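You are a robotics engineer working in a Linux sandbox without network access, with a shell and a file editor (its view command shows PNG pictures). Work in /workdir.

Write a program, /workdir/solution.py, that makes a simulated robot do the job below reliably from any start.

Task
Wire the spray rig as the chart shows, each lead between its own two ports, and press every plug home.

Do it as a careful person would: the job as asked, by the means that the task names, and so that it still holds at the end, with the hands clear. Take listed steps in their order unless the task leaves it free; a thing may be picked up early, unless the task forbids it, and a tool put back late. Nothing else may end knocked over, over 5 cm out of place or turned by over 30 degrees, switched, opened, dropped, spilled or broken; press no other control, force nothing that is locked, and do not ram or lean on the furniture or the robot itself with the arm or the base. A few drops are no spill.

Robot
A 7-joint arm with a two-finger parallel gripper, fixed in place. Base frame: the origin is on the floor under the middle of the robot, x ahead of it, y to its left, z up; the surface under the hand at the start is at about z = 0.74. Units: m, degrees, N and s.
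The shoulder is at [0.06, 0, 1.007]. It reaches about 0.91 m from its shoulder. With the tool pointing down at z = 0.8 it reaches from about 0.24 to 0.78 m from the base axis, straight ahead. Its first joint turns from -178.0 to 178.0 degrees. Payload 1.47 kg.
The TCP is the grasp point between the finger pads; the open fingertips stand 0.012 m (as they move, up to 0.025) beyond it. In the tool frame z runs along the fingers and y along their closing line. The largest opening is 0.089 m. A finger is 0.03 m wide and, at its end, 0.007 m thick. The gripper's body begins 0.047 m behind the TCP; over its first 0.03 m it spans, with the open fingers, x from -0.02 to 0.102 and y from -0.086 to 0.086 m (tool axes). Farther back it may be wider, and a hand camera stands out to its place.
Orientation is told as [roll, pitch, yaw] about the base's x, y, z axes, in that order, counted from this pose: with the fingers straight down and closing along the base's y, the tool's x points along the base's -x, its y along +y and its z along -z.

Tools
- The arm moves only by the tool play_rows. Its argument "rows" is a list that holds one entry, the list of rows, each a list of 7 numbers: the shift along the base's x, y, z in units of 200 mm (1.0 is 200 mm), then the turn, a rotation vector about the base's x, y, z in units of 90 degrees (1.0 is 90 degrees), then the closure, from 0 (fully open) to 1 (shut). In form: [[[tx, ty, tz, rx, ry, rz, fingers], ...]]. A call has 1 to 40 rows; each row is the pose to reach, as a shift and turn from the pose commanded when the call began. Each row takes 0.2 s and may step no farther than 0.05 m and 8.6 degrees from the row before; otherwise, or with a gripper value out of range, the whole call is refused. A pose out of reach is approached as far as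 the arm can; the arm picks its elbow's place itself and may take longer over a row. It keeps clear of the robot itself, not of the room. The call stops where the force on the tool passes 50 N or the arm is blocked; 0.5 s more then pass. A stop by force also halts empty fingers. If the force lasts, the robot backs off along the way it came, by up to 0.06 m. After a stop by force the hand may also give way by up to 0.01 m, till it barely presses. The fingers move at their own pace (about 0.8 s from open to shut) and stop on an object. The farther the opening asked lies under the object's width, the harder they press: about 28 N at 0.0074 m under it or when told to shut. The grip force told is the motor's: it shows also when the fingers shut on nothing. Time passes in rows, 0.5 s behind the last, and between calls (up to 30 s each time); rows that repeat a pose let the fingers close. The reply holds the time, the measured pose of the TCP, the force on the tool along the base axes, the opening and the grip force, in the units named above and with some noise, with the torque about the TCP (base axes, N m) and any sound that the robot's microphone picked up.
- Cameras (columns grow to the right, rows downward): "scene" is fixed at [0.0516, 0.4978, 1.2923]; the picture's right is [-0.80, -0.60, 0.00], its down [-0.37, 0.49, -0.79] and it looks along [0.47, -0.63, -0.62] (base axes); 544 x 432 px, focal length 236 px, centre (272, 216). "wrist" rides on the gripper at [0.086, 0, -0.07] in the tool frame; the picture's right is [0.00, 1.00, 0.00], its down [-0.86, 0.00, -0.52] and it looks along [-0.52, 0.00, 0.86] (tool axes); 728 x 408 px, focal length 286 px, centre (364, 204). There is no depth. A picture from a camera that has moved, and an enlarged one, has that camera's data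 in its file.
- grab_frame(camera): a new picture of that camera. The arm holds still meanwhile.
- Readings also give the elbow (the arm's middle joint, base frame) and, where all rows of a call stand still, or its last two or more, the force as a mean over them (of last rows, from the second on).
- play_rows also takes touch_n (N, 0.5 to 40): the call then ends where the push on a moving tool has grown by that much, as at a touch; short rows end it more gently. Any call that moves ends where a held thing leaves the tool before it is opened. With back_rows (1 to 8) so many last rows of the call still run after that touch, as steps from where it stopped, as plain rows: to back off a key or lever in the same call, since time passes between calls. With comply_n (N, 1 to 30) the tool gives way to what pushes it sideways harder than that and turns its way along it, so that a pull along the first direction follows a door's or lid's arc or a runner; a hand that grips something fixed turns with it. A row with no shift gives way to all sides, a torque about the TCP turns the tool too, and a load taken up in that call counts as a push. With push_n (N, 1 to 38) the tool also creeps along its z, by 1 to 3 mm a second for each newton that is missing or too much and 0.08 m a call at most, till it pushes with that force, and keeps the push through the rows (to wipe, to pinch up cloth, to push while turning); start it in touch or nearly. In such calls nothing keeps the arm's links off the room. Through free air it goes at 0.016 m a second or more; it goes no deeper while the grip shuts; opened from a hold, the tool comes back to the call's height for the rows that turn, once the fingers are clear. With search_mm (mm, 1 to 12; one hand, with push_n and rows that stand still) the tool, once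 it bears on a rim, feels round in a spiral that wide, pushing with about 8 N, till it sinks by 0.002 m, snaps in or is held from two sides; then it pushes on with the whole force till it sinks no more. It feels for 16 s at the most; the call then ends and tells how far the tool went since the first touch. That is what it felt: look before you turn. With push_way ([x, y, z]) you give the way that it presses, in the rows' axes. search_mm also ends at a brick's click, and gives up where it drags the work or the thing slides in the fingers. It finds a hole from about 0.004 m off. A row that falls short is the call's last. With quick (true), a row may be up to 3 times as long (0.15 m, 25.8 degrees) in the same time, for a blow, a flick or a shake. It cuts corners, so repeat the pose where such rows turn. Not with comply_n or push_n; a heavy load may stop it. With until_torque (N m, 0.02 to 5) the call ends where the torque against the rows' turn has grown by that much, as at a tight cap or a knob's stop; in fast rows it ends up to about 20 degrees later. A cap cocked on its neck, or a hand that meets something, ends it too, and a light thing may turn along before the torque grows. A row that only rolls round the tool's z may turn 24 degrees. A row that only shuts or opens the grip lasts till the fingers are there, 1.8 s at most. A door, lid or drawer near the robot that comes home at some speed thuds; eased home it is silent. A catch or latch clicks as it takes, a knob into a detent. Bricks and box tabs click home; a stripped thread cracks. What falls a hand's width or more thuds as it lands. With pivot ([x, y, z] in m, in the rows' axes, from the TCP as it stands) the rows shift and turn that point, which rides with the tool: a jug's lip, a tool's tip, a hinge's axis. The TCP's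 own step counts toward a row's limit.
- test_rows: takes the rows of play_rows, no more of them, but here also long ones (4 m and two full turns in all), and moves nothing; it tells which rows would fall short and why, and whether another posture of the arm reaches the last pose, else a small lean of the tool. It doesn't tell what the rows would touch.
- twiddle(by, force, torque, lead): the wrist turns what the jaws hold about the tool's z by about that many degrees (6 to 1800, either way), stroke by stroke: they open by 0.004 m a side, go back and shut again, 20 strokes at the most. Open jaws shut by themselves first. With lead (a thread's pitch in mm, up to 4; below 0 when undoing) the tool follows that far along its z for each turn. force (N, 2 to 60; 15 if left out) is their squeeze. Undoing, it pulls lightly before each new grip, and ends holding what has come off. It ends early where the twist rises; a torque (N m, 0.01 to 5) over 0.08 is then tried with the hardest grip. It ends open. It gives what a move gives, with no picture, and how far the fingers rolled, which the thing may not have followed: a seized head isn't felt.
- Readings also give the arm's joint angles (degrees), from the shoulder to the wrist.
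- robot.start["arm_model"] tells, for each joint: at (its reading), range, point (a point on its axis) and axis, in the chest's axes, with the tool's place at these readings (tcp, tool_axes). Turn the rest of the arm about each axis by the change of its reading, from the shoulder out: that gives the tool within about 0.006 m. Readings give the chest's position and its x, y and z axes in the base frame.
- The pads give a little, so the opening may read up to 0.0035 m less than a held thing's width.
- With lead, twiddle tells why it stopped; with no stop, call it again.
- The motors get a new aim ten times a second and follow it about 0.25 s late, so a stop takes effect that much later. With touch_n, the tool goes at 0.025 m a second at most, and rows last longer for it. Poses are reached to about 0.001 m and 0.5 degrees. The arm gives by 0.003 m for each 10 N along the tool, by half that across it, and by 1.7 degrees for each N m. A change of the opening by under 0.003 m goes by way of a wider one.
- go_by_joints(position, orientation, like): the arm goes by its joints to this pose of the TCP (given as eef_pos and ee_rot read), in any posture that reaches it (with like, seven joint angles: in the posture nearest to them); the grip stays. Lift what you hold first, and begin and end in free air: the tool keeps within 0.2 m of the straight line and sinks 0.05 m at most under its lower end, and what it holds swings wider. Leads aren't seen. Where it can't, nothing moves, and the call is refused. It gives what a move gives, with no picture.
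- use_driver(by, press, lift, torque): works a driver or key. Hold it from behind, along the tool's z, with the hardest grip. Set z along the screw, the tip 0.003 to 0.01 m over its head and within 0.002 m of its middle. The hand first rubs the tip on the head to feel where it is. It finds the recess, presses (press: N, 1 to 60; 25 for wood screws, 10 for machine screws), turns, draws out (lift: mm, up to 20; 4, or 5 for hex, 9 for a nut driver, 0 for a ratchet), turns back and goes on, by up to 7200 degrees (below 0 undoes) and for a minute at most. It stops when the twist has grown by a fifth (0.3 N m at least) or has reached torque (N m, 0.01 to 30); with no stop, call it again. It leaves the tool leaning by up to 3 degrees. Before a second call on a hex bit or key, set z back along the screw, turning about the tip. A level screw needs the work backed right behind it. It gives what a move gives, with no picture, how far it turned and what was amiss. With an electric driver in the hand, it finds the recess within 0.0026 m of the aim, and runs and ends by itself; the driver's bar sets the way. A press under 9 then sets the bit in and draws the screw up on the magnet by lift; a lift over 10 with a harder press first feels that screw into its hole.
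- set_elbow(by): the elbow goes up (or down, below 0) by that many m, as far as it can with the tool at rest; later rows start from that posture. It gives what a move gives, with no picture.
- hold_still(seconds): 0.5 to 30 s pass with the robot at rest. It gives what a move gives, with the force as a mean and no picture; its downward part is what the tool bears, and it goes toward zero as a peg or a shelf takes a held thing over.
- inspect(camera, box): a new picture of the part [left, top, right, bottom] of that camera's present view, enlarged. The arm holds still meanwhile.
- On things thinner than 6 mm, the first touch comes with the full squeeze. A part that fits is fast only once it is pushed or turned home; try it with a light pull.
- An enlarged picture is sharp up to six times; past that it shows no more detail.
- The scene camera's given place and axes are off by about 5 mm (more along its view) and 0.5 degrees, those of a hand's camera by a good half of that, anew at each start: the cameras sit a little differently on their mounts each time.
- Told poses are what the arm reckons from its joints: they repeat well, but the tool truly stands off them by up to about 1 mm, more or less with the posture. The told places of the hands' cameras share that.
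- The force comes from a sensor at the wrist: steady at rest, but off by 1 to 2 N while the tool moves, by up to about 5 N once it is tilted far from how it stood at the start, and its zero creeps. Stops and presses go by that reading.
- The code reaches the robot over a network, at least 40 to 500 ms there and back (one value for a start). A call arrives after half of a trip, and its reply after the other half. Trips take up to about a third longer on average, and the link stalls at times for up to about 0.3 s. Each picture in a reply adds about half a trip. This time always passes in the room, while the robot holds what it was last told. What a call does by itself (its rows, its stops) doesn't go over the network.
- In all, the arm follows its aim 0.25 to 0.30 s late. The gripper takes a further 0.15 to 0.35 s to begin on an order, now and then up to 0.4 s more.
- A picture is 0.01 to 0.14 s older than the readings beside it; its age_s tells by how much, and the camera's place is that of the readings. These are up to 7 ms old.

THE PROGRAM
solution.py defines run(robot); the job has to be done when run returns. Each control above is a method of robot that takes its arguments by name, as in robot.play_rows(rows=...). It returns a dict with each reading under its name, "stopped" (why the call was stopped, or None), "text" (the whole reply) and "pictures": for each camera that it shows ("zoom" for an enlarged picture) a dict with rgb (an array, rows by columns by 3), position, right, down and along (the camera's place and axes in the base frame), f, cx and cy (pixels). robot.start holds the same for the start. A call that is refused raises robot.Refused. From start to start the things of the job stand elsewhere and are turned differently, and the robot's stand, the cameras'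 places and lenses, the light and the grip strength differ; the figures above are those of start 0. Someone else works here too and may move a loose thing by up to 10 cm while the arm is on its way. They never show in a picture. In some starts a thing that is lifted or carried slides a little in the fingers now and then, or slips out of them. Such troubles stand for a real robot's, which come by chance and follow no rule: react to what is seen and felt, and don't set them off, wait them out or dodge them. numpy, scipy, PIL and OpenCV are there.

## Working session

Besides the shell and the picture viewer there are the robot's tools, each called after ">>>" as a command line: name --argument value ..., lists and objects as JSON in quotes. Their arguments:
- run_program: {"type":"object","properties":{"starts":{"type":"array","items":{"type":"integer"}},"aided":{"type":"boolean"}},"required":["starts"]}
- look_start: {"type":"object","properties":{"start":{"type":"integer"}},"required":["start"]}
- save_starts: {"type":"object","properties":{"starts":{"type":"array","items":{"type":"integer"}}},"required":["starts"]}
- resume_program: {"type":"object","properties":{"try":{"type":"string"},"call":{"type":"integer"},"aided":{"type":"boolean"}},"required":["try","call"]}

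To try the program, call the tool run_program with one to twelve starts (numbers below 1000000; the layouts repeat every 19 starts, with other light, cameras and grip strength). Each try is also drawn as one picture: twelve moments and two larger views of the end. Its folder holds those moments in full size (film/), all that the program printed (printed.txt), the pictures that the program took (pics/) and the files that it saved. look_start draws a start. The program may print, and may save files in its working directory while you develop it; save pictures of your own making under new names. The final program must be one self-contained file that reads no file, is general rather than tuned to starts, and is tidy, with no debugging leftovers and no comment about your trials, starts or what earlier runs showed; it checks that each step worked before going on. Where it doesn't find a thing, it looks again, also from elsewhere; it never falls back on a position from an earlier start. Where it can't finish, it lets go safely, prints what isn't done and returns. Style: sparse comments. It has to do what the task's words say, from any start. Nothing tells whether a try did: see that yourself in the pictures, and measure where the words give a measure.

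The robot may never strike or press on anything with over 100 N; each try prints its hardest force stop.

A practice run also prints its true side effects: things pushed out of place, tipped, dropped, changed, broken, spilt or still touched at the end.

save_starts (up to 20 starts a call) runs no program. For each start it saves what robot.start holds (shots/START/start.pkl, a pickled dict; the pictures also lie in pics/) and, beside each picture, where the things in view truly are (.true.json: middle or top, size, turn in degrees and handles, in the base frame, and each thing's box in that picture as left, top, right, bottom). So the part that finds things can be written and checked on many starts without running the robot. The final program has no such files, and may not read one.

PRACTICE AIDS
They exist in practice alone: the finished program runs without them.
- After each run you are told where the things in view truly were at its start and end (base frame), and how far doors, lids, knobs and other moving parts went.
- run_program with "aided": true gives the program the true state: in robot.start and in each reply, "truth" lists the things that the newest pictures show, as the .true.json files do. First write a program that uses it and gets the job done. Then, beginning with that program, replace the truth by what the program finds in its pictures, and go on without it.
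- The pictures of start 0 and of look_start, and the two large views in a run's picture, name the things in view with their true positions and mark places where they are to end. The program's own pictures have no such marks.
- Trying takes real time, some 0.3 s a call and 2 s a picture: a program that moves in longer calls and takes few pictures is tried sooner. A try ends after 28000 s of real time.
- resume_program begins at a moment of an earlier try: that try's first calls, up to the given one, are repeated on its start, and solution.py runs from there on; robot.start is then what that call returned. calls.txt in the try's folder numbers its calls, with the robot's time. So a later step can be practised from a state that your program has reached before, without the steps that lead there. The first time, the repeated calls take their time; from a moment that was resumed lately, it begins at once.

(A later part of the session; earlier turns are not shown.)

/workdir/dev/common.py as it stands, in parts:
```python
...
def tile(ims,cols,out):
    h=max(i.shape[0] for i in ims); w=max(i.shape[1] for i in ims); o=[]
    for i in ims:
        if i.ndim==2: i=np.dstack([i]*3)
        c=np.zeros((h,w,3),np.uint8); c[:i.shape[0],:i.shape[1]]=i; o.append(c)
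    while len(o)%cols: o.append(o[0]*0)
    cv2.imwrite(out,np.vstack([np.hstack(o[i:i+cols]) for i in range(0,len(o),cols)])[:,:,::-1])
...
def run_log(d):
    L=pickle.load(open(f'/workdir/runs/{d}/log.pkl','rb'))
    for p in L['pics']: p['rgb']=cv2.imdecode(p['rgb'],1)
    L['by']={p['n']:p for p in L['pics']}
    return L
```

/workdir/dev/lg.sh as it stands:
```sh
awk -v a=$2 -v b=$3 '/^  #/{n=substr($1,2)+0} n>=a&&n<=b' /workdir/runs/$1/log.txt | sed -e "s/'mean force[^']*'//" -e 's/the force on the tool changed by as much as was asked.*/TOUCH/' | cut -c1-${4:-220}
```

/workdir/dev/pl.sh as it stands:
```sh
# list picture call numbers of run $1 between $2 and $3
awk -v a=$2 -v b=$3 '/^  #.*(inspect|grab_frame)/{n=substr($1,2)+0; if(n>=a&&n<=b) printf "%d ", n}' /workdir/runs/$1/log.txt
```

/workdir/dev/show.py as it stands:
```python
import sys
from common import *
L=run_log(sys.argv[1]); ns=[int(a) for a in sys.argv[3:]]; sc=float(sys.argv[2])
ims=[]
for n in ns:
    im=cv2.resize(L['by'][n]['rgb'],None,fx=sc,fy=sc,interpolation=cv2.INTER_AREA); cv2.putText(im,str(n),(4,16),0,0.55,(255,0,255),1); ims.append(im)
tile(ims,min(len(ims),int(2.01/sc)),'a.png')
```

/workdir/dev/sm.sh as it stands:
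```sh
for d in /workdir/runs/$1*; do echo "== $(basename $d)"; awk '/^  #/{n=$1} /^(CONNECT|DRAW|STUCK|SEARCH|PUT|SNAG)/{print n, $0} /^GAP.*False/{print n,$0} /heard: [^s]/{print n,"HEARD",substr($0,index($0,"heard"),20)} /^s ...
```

```bash
cd /workdir/dev; sh sm.sh 010 | sed 's/ \+/ /g'; python3 show.py 010_start15 1 $(sh pl.sh 010_start15 17 21) $(sh pl.sh 010_start15 315 320)
```

```text
== 010_start10
#30 red 0 (1, 0);#53 red 3 (1, 0);#74 green 7 (0, 0);#95 green 5 (0, 0);#118 PUT blue [ 0.4489 -0.1749] 68 [ 0.3716 -0.1542] 68;#138 PUT blue [ 0.505 -0.1761] 98 [ 0.425 -0.1761] 98;#157 yellow 2 (1, 0);#179 yellow 6 (1, -15);#200 blue 4 (0, 0);#221 blue 1 (0, 0);
== 010_start12
#31 PUT yellow [0.5367 0.0157] 261 [ 0.5005 -0.1195] 261;#50 red 0 (1, 0);#73 red 3 (1, 0);#94 green 7 (0, 0);#115 green 5 (0, 0);#137 PUT blue [ 0.443 -0.1119] 67 [ 0.4534 -0.0733] 67;#156 yellow 2 (1, 0);#177 yellow 6 (1, 0);#198 blue 1 (0, 0);#215 short 0.003 0.0045;#220 blue 4 (0, 0);
== 010_start15
#20 STUCK the red lead cannot be taken hold of;#24 STUCK the red lead cannot be taken hold of;#29 DRAW green 0.245 [ 0.6376 -0.5456] 3 [ 0.3285 -0.6285] 3;#30 STUCK out of reach;#35 DRAW green 0.105 [ 0.6148 -0.4433] 75 [ 0.4416 -0.5433] 75;#53 STUCK the red lead cannot be taken hold of;#57 STUCK the red lead cannot be taken hold of;#71 green 5 (0, 0);#83 STUCK out of reach;#98 PUT blue [ 0.4858 -0.2186] 112 [ 0.4258 -0.1147] 112;#108 DRAW blue 0.025 [ 0.5547 -0.1834] 132 [ 0.5201 -0.2034] 92;#136 PUT blue [ 0.5202 -0.1541] 118 [ 0.4636 -0.0975] 118;#155 yellow 2 (1, 0);#177 yellow 6 (1, -15);#189 STUCK out of reach;#194 DRAW green 0.115 [ 0.5209 -0.3616] 143 [ 0.3609 -0.3616] 143;#202 STUCK the fingers did not shut on the cable alone;#209 STUCK the red lead cannot be taken hold of;#214 DRAW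 blue 0.025 [ 0.6038 -0.3715] 73 [ 0.5472 -0.428 ] 113;#232 DRAW blue 0.095 [ 0.5431 -0.3228] 115 [ 0.4331 -0.5133] 115;#256 short 0.003 0.0045;#261 blue 1 (0, 0);#265 GAP 0.0087 False;#266 SEARCH 0.0009 True;#283 blue 4 (1, 0);#294 STUCK the red lead cannot be taken hold of;#299 STUCK out of reach;#304 DRAW green 0.025 [ 0.6014 -0.4127] -20 [ 0.5414 -0.4127] -20;#305 STUCK out of reach;#309 STUCK the red lead cannot be taken hold of;#313 STUCK the red lead cannot be taken hold of;#318 STUCK out of reach;
== 010_start3
#21 DRAW green 0.235 [ 0.6343 -0.5591] 6 [ 0.3543 -0.5591] 6;#22 STUCK out of reach;#27 DRAW green 0.265 [ 0.6082 -0.5424] 106 [ 0.3377 -0.6149] 106;#28 STUCK out of reach;#43 PUT yellow [ 0.437 -0.0348] 274 [0.4059 0.0811] 274;#64 PUT yellow [ 0.4839 -0.0299] 274 [0.4528 0.086 ] 274;#84 red 0 (1, 0);#107 red 3 (1, 0);#128 green 5 (0, 0);#141 DRAW green 0.04 [ 0.6212 -0.3608] 47 [ 0.5633 -0.3763] 47;#168 blue 4 (0, 0);#190 blue 1 (0, 0);#214 yellow 6 (1, -30);#230 short 0.0026 0.0045;#235 yellow 2 (0, 0);#251 DRAW green 0.025 [ 0.6069 -0.3132] -4 [ 0.433 -0.3598] -4;#280 green 7 (0, -15);
== 010_start4
#21 DRAW green 0.245 [ 0.6321 -0.418 ] 3 [ 0.3809 -0.4853] 3;#22 STUCK out of reach;#27 DRAW green 0.27 [ 0.61 -0.4045] 113 [ 0.3589 -0.4718] 113;#57 PUT yellow [0.4906 0.0788] 257 [0.4595 0.1947] 257;#78 red 0 (1, 0);#99 red 3 (1, 0);#121 green 7 (0, 0);#137 short 0.0025 0.0045;#142 green 5 (0, 0);#164 PUT blue [ 0.4499 -0.0991] 94 [ 0.4923 -0.0567] 94;#183 yellow 2 (1, 0);#205 yellow 6 (1, 0);#226 blue 1 (0, 0);#249 blue 4 (0, 0);
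== 010_start7
#21 DRAW red 0.17 [0.5881 0.1457] 132 [0.3563 0.2078] 132;#39 DRAW green 0.075 [ 0.6176 -0.3096] 61 [ 0.5976 -0.275 ] 101;#57 STUCK the green lead cannot be taken hold of;#61 STUCK the green lead cannot be taken hold of;#76 PUT blue [ 0.4732 -0.2144] 100 [ 0.3332 -0.2144] 100;#96 PUT blue [ 0.5184 -0.2068] 93 [ 0.4025 -0.2379] 93;#116 yellow 2 (1, 0);#139 yellow 6 (1, -15);#151 DRAW green 0.025 [ 0.5895 -0.2413] 69 [ 0.4905 -0.3403] 69;#162 SNAG [ 0.5 -0.3 -0.3];#166 SNAG [ 2.5 0.3 -0.9];#183 red 0 (1, 0);#204 red 3 (1, 0);#225 green 5 (0, 0);#237 DRAW green 0.025 [ 0.6174 -0.2334] 59 [ 0.5274 -0.3892] 59;#246 SNAG [ 0.4 0.2 -0.3];#251 HEARD heard: pop'];#265 STUCK the plug does not sit well in the fingers;#291 STUCK the plug does not sit well in the fingers;#304 short 0.0091 0.0045;#304 STUCK the fingers came down on something;#321 STUCK the plug does not sit well in the fingers;#329 DRAW green 0.045 [ 0.5564 -0.3399] 199 [ 0.5564 -0.2799] 199;#358 PUT yellow [ 0.5746 -0.3103] 327 [ 0.5246 -0.3969] 287;#378 green 7 (0, 0);#400 yellow 6 (1, -15);#421 blue 4 (0, 0);#442 blue 1 (0, 0);
== 010_start8
#31 PUT blue [ 0.4648 -0.3051] 92 [ 0.4148 -0.3917] 92;#51 PUT blue [ 0.5128 -0.3052] 92 [ 0.4628 -0.3918] 92;#71 PUT blue [ 0.462 -0.3719] 122 [ 0.492 -0.4239] 122;#90 green 7 (0, 0);#111 green 5 (0, 0);#133 PUT yellow [ 0.4852 -0.0074] 296 [ 0.4003 -0.0923] 296;#152 red 0 (1, 0);#173 red 3 (1, 0);#194 yellow 2 (1, 0);#216 yellow 6 (1, -15);#237 blue 1 (0, 0);#253 short -0.0003 0.0045;#258 blue 4 (0, 0);
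== 010_start9
#21 DRAW green 0.125 [ 0.6178 -0.3206] 75 [ 0.4481 -0.4903] 75;#50 PUT yellow [0.4751 0.0209] 278 [0.4544 0.0982] 278;#69 red 0 (1, 0);#91 PUT yellow [0.5226 0.0288] 279 [0.5226 0.1088] 279;#111 red 3 (1, 0);#133 blue 4 (0, 0);#154 blue 1 (0, 0);#165 STUCK the green lead cannot be taken hold of;#170 DRAW yellow 0.025 [0.5342 0.1365] 266 [0.5497 0.1944] 266;#199 yellow 2 (1, 0);#211 STUCK the yellow lead cannot be taken hold of;#215 STUCK the yellow lead cannot be taken hold of;#220 DRAW green 0.025 [ 0.5113 -0.4018] 60 [ 0.4513 -0.4018] 60;#249 green 7 (0, -15);#270 green 5 (0, 0);#287 short 0.0089 0.0045;#287 STUCK the fingers came down on something;#299 short 0.0012 0.0045;#307 yellow 6 (1, -30);
```

View /workdir/dev/a.png

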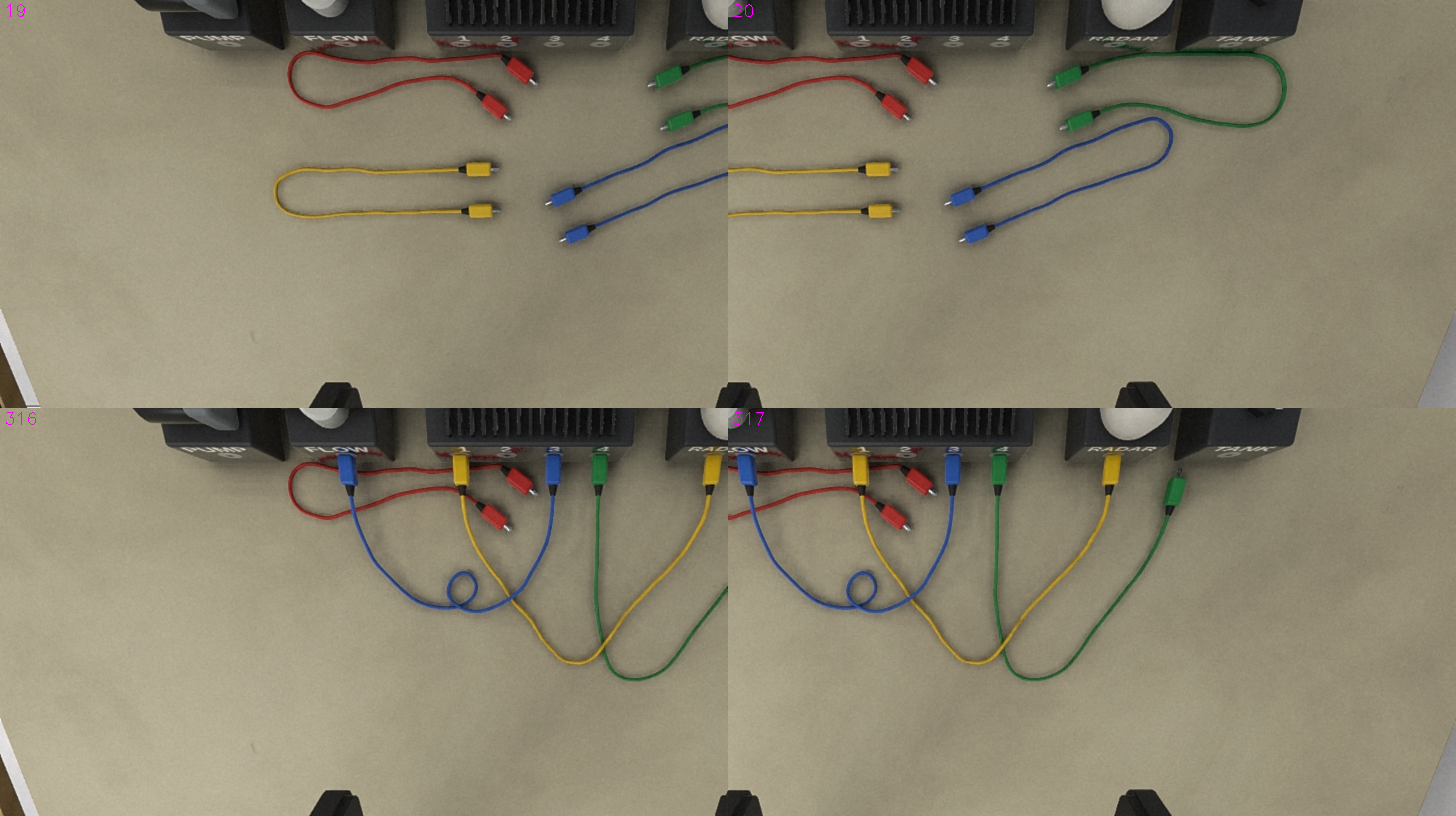

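```bash
cd /workdir/dev; sh lg.sh 010_start7 243 251 200; python3 - <<'E'
from common import *
A=run_log('010_start7')['by']; B=run_log('010_start9')['by']; C=run_log('010_start15')['by']
def near(D,n): 
    k=max(k for k in D if k<=n); im=D[k]['rgb'].copy(); cv2.putText(im,str(k),(4,16),0,.6,(255,0,255)); return im
tile([near(A,39),near(A,57),near(A,237),near(A,247),near(B,165),near(B,210),near(C,53),near(C,83)],2,'a.png')
E
```

```text
  #243 play {'touch_n': 2.5} 485.4 [0.6181, -0.2338, 0.7653] [0.0, 0.1, 58.8] F [-0.1, -0.2, 0.3] w 0.0156 [-19, 40, -4, 93, 3, 45, 96] ["stopped in row 13: TOUCH
short -0.0007 0.0
  #244 play  486.4 [0.6184, -0.234, 0.7663] [0.0, 0.1, 58.8] F [-0.2, -0.4, -0.2] w 0.0156 [-18, 40, -4, 93, 3, 45, 96] 
  #245 play  488.2 [0.6184, -0.234, 0.7663] [0.0, 0.1, 58.8] F [0.1, -0.4, -0.1] w 0.0031 [-18, 40, -4, 93, 3, 45, 96] []
  #246 play {'touch_n': 3.5} 495.5 [0.5599, -0.3348, 0.8005] [-0.1, -0.1, 59.0] F [0.4, 0.2, -0.3] w 0.0031 [-28, 36, -7, 94, 5, 49, 83] ["stopped in row 6: TOUCH
SNAG [ 0.4  0.2 -0.3]
  #247 grab_frame
pic False
  #248 play {'touch_n': 3} 498.2 [0.5609, -0.3335, 0.7687] [-0.2, -0.2, 58.6] F [2.3, 1.3, 1.0] w 0.0031 [-28, 39, -6, 95, 6, 45, 83] 
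  #249 play  499.8 [0.5602, -0.3334, 0.7694] [-0.2, -0.3, 58.6] F [1.5, 1.1, 0.9] w 0.016 [-28, 39, -6, 95, 6, 45, 83] []
  #250 play {'touch_n': 3.5} 502.7 [0.5602, -0.3335, 0.8286] [-0.2, -0.4, 58.7] F [1.8, 1.6, -1.0] w 0.016 [-27, 33, -7, 94, 6, 52, 83] 
  #251 play  504.8 [0.56, -0.333, 0.9394] [-0.1, -0.2, 58.6] F [0.0, -0.5, 0.0] w 0.0164 [-26, 26, -9, 85, 4, 67, 84] ['heard: pop']
```

View /workdir/dev/a.png

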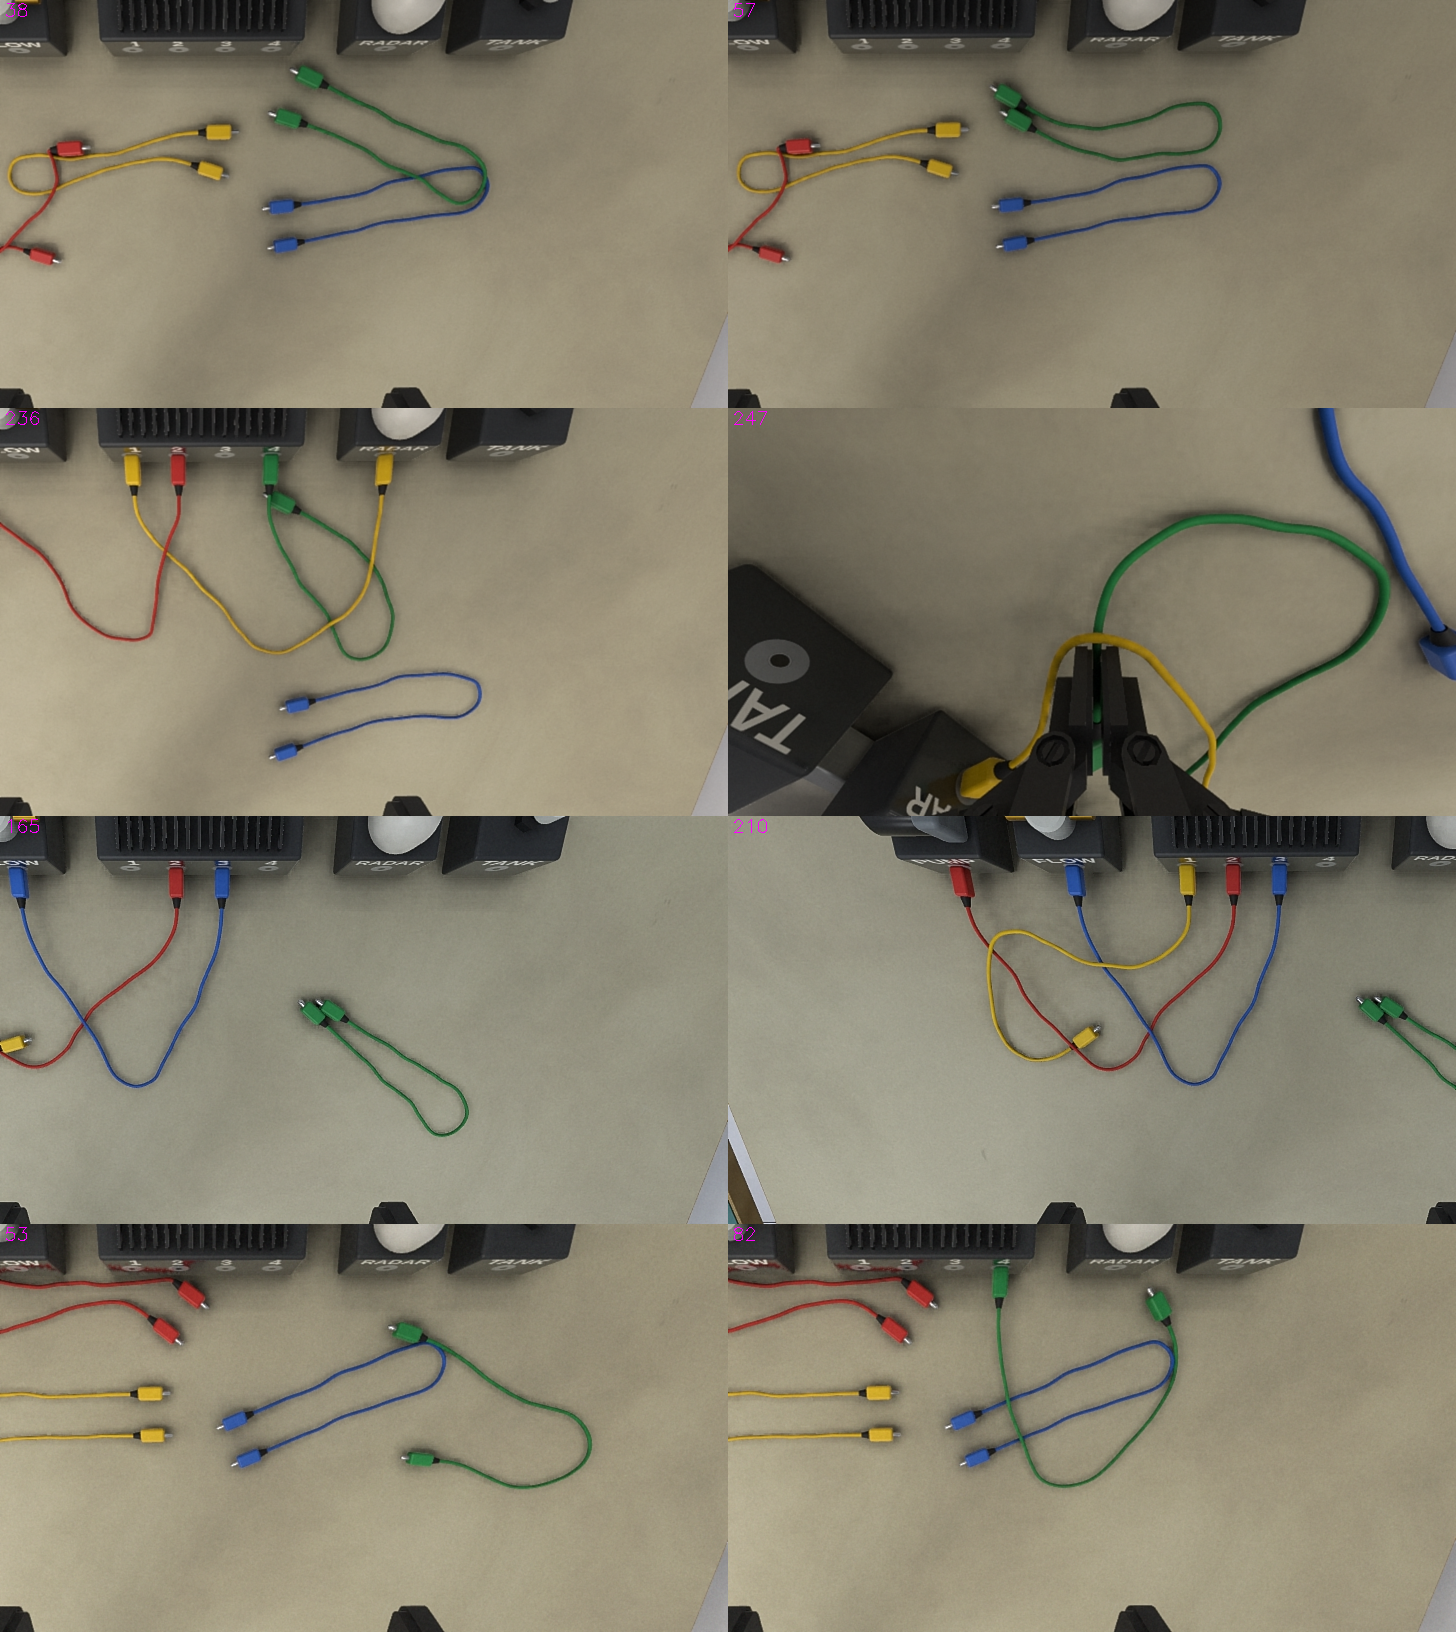

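```bash
cd /workdir/dev; ls; wc -l src/*.py; cat src/a_head.py src/b_view.py
```

```text
a.png
b.png
build.sh
cal.pkl
common.py
dbg.py
ed.py
exlib.py
good.pkl
ik.py
lg.sh
m_scene_0.png
m_scene_12.png
m_scene_18.png
m_scene_6.png
m_wrist_0.png
m_wrist_12.png
m_wrist_18.png
m_wrist_6.png
mont.py
pl.sh
show.py
sm.sh
src
t1.py
t2.py
t3.py
t4.py
t5.py
t6.py
t7.py
t8.py
tile.py
   46 src/a_head.py
  143 src/b_view.py
   73 src/c_chart.py
  189 src/d_plug.py
  164 src/e_arm.py
   62 src/f_survey.py
  532 src/g_job.py
 1209 total
"""Wire the spray rig: read the chart, find ports and plugs with the wrist camera, press each plug home."""
import itertools

import cv2
import numpy as np
from scipy import ndimage
from scipy.optimize import least_squares, linear_sum_assignment
from scipy.spatial import cKDTree
from scipy.spatial.transform import Rotation

UP, FLAT = np.array([0.0, 0.0, 1.0]), np.array([1.0, 1.0, 0.0])
TABLE_GUESS = 0.74

# Parts, in metres. A plug's frame sits in the middle of its body, with x toward the pin.
PORT_HEIGHT = 0.0322
RING_RADIUS, HOLE_RADIUS = 0.0105, 0.0033
BODY_HALF, SIDE_HALF, EDGE_RADIUS = 0.014, 0.0075, 0.0028
PIN_LENGTH, BOOT_LENGTH = 0.010, 0.010
CABLE_RADIUS, CABLE_LENGTH = 0.002, 0.52
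HUES = {"red": 0.0, "yellow": 46.0, "green": 138.0, "blue": 220.0}


def unit(v):
    return v / np.linalg.norm(v, axis=-1, keepdims=True)


def wrap(degrees):
    return (degrees + 180.0) % 360.0 - 180.0


def turn(axes, degrees):
    return Rotation.from_euler(axes, degrees, degrees=True).as_matrix()


def from_vector(radians):
    return cv2.Rodrigues(np.asarray(radians, float))[0]


def to_vector(matrix):
    return Rotation.from_matrix(matrix).as_rotvec()


def heading(v):
    return float(np.degrees(np.arctan2(v[1], v[0])))


# ---------------------------------------------------------------- pictures

class View:
    """A picture with its camera; mount is the camera's shift and turn off its told place."""

    def __init__(self, picture, mount=np.zeros(6)):
        self.picture = picture
        self.rgb = np.ascontiguousarray(picture["rgb"], np.uint8)
        u, _, vt = np.linalg.svd(np.column_stack([picture[k] for k in ("right", "down", "along")]))
        self.place = np.asarray(picture["position"], float) + u @ vt @ mount[:3]
        self.axes = u @ vt @ from_vector(mount[3:])
        self.f = picture["f"]
        self.centre = np.array([picture["cx"], picture["cy"]]) - 0.5
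        self.size = np.array(self.rgb.shape[1::-1])

    def depth(self, points):
        return (points - self.place) @ self.axes[:, 2]

    def project(self, points):
        local = (points - self.place) @ self.axes
        return self.centre + self.f * local[..., :2] / np.maximum(local[..., 2:], 1e-3)

    def rays(self, pixels):
        flat = (np.asarray(pixels, float) - self.centre) / self.f
        return unit(flat @ self.axes[:, :2].T + self.axes[:, 2])

    def on_plane(self, pixels, point, normal=UP):
        rays = self.rays(pixels)
        return self.place + rays * (((point - self.place) @ normal) / (rays @ normal))[..., None]

    def shows(self, points, margin=0):
        pixels = self.project(points)
        return np.all((pixels >= margin) & (pixels <= self.size - 1 - margin), axis=-1)

    def sample(self, image, grid):
        pixels = np.clip(self.project(grid), -1e4, 1e4).astype(np.float32)
        return cv2.remap(image, pixels[..., 0], pixels[..., 1], cv2.INTER_LINEAR)

    def grey(self):
        return self.rgb.min(axis=2).astype(np.float32)


def plane_grid(middle, across, down, half_width, half_height, step):
    columns = np.arange(-round(half_width / step), round(half_width / step) + 1) * step
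    rows = np.arange(-round(half_height / step), round(half_height / step) + 1) * step
    return middle + columns[None, :, None] * across + rows[:, None, None] * down


# ---------------------------------------------------------------- ports

def ring_match(patch, step, reach=RING_RADIUS + 0.0022):
    """Normalised correlation with a port's ring, out to reach, for each pixel of a square-on patch."""
    n = int(reach / step) + 1
    radius = np.hypot(*np.mgrid[-n:n + 1, -n:n + 1]) * step
    ring = np.clip(np.minimum(RING_RADIUS - radius, radius - HOLE_RADIUS) / 0.0015 + 0.5, 0, 1)
    disc = np.clip((reach - radius) / step + 0.5, 0, 1)
    disc /= disc.sum()
    ring -= (ring * disc).sum()
    ring /= np.sqrt((ring ** 2 * disc).sum())
    patch = patch.astype(float)
    variance = cv2.filter2D(patch ** 2, -1, disc) - cv2.filter2D(patch, -1, disc) ** 2
    return cv2.filter2D(patch, -1, ring * disc) / np.sqrt(np.maximum(variance, 16.0))


def find_rings(view):
    """Rough places of all rings that stand at port height."""
    grey, found = view.grey(), []
    height = TABLE_GUESS + PORT_HEIGHT
    for x in np.arange(view.place[0] + 0.15, 0.92, 0.015):
        grid = plane_grid(np.array([x, view.place[1], height]), np.array([0, -1.0, 0]), -UP, 0.7, 0.028, 0.001)
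        score = ring_match(view.sample(grey, grid), 0.001)
        peaks = (score == ndimage.maximum_filter(score, 9)) & (score > 0.62)
        peaks[:15] = peaks[-15:] = False
        for row, column in zip(*np.nonzero(peaks)):
            found.append((score[row, column], view.on_plane(view.project(grid[row, column]), height * UP)))
    return found


def row_of_rings(found):
    """The best set of distinct rings on one line, from the robot's left to its right."""
    kept = []
    for score, point in sorted(found, key=lambda f: -f[0]):
        if all(np.linalg.norm(point - other) > 0.025 for _, other in kept):
            kept.append((score, point))
    best = []
    for (_, a), (_, b) in itertools.combinations(kept[:20], 2):
        normal = np.cross(unit(b - a), UP)
        row = [k for k in kept if abs((k[1] - a) @ normal) < 0.008][:2 * len(HUES)]
        if sum(s for s, _ in row) > sum(s for s, _ in best):
            best = row
    return np.array(sorted((point for _, point in best), key=lambda p: -p[1]))


def locate_ring(view, point, left, slack, reach=RING_RADIUS + 0.0022):
    """The pixel of the ring that is expected at point, or None where it is hidden."""
    step = 0.0004
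    sight = unit(point - view.place)
    if not view.shows(point, 12) or abs(sight @ np.cross(left, UP)) < 0.4:
        return None
    grid = plane_grid(point, -left, -UP, slack + 0.014, slack + 0.014, step)
    rim = round(0.014 / step)
    score = ring_match(view.sample(view.grey(), grid), step, reach)
    inner = score[rim:-rim, rim:-rim]
    row, column = np.add(np.unravel_index(inner.argmax(), inner.shape), rim)
    if score[row, column] < 0.8:
        return None

    def vertex(a, b, c):
        return np.clip(0.5 * (a - c) / min(a - 2 * b + c, -1e-9), -1, 1) * step

    return view.project(grid[row, column] - left * vertex(*score[row, column - 1:column + 2])
                        - UP * vertex(*score[row - 1:row + 2, column]))


def calibrate(pictures, ports):
    """Adjust the row of ports and the camera's mount together; also gives how often each port was seen."""
    mount, count = np.zeros(6), len(ports)

    def unpack(x):
        left = np.array([-np.sin(x[6]), np.cos(x[6]), 0.0])
        return x[:6], x[7] * np.cross(left, UP) + x[8] * UP + x[9:, None] * left

    for slack in (0.016, 0.005):
        left = unit(ports[0] - ports[-1])
        sightings = []
        for picture in pictures:
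            view = View(picture, mount)
            pixels = {i: locate_ring(view, port, left, slack) for i, port in enumerate(ports)}
            seen = [i for i in pixels if pixels[i] is not None]
            if seen:
                noise = np.hypot(0.15, 0.0002 * view.f / view.depth(ports[seen]))[:, None]
                sightings.append((picture, seen, np.array([pixels[i] for i in seen]), noise))
        guess = np.r_[mount, np.arctan2(-left[0], left[1]), ports[0] @ np.cross(left, UP), ports[0, 2], ports @ left]

        def misfit(x):
            shift, points = unpack(x)
            errors = [((View(p, shift).project(points[i]) - uv) / noise).ravel() for p, i, uv, noise in sightings]
            return np.concatenate(errors + [shift[:3] / 0.004, shift[3:] / 0.008, (x[6:] - guess[6:]) / 0.05])

        mount, ports = unpack(least_squares(misfit, guess, loss="soft_l1", x_scale=0.001).x)
    return mount, ports, np.bincount([i for s in sightings for i in s[1]], minlength=count)
```

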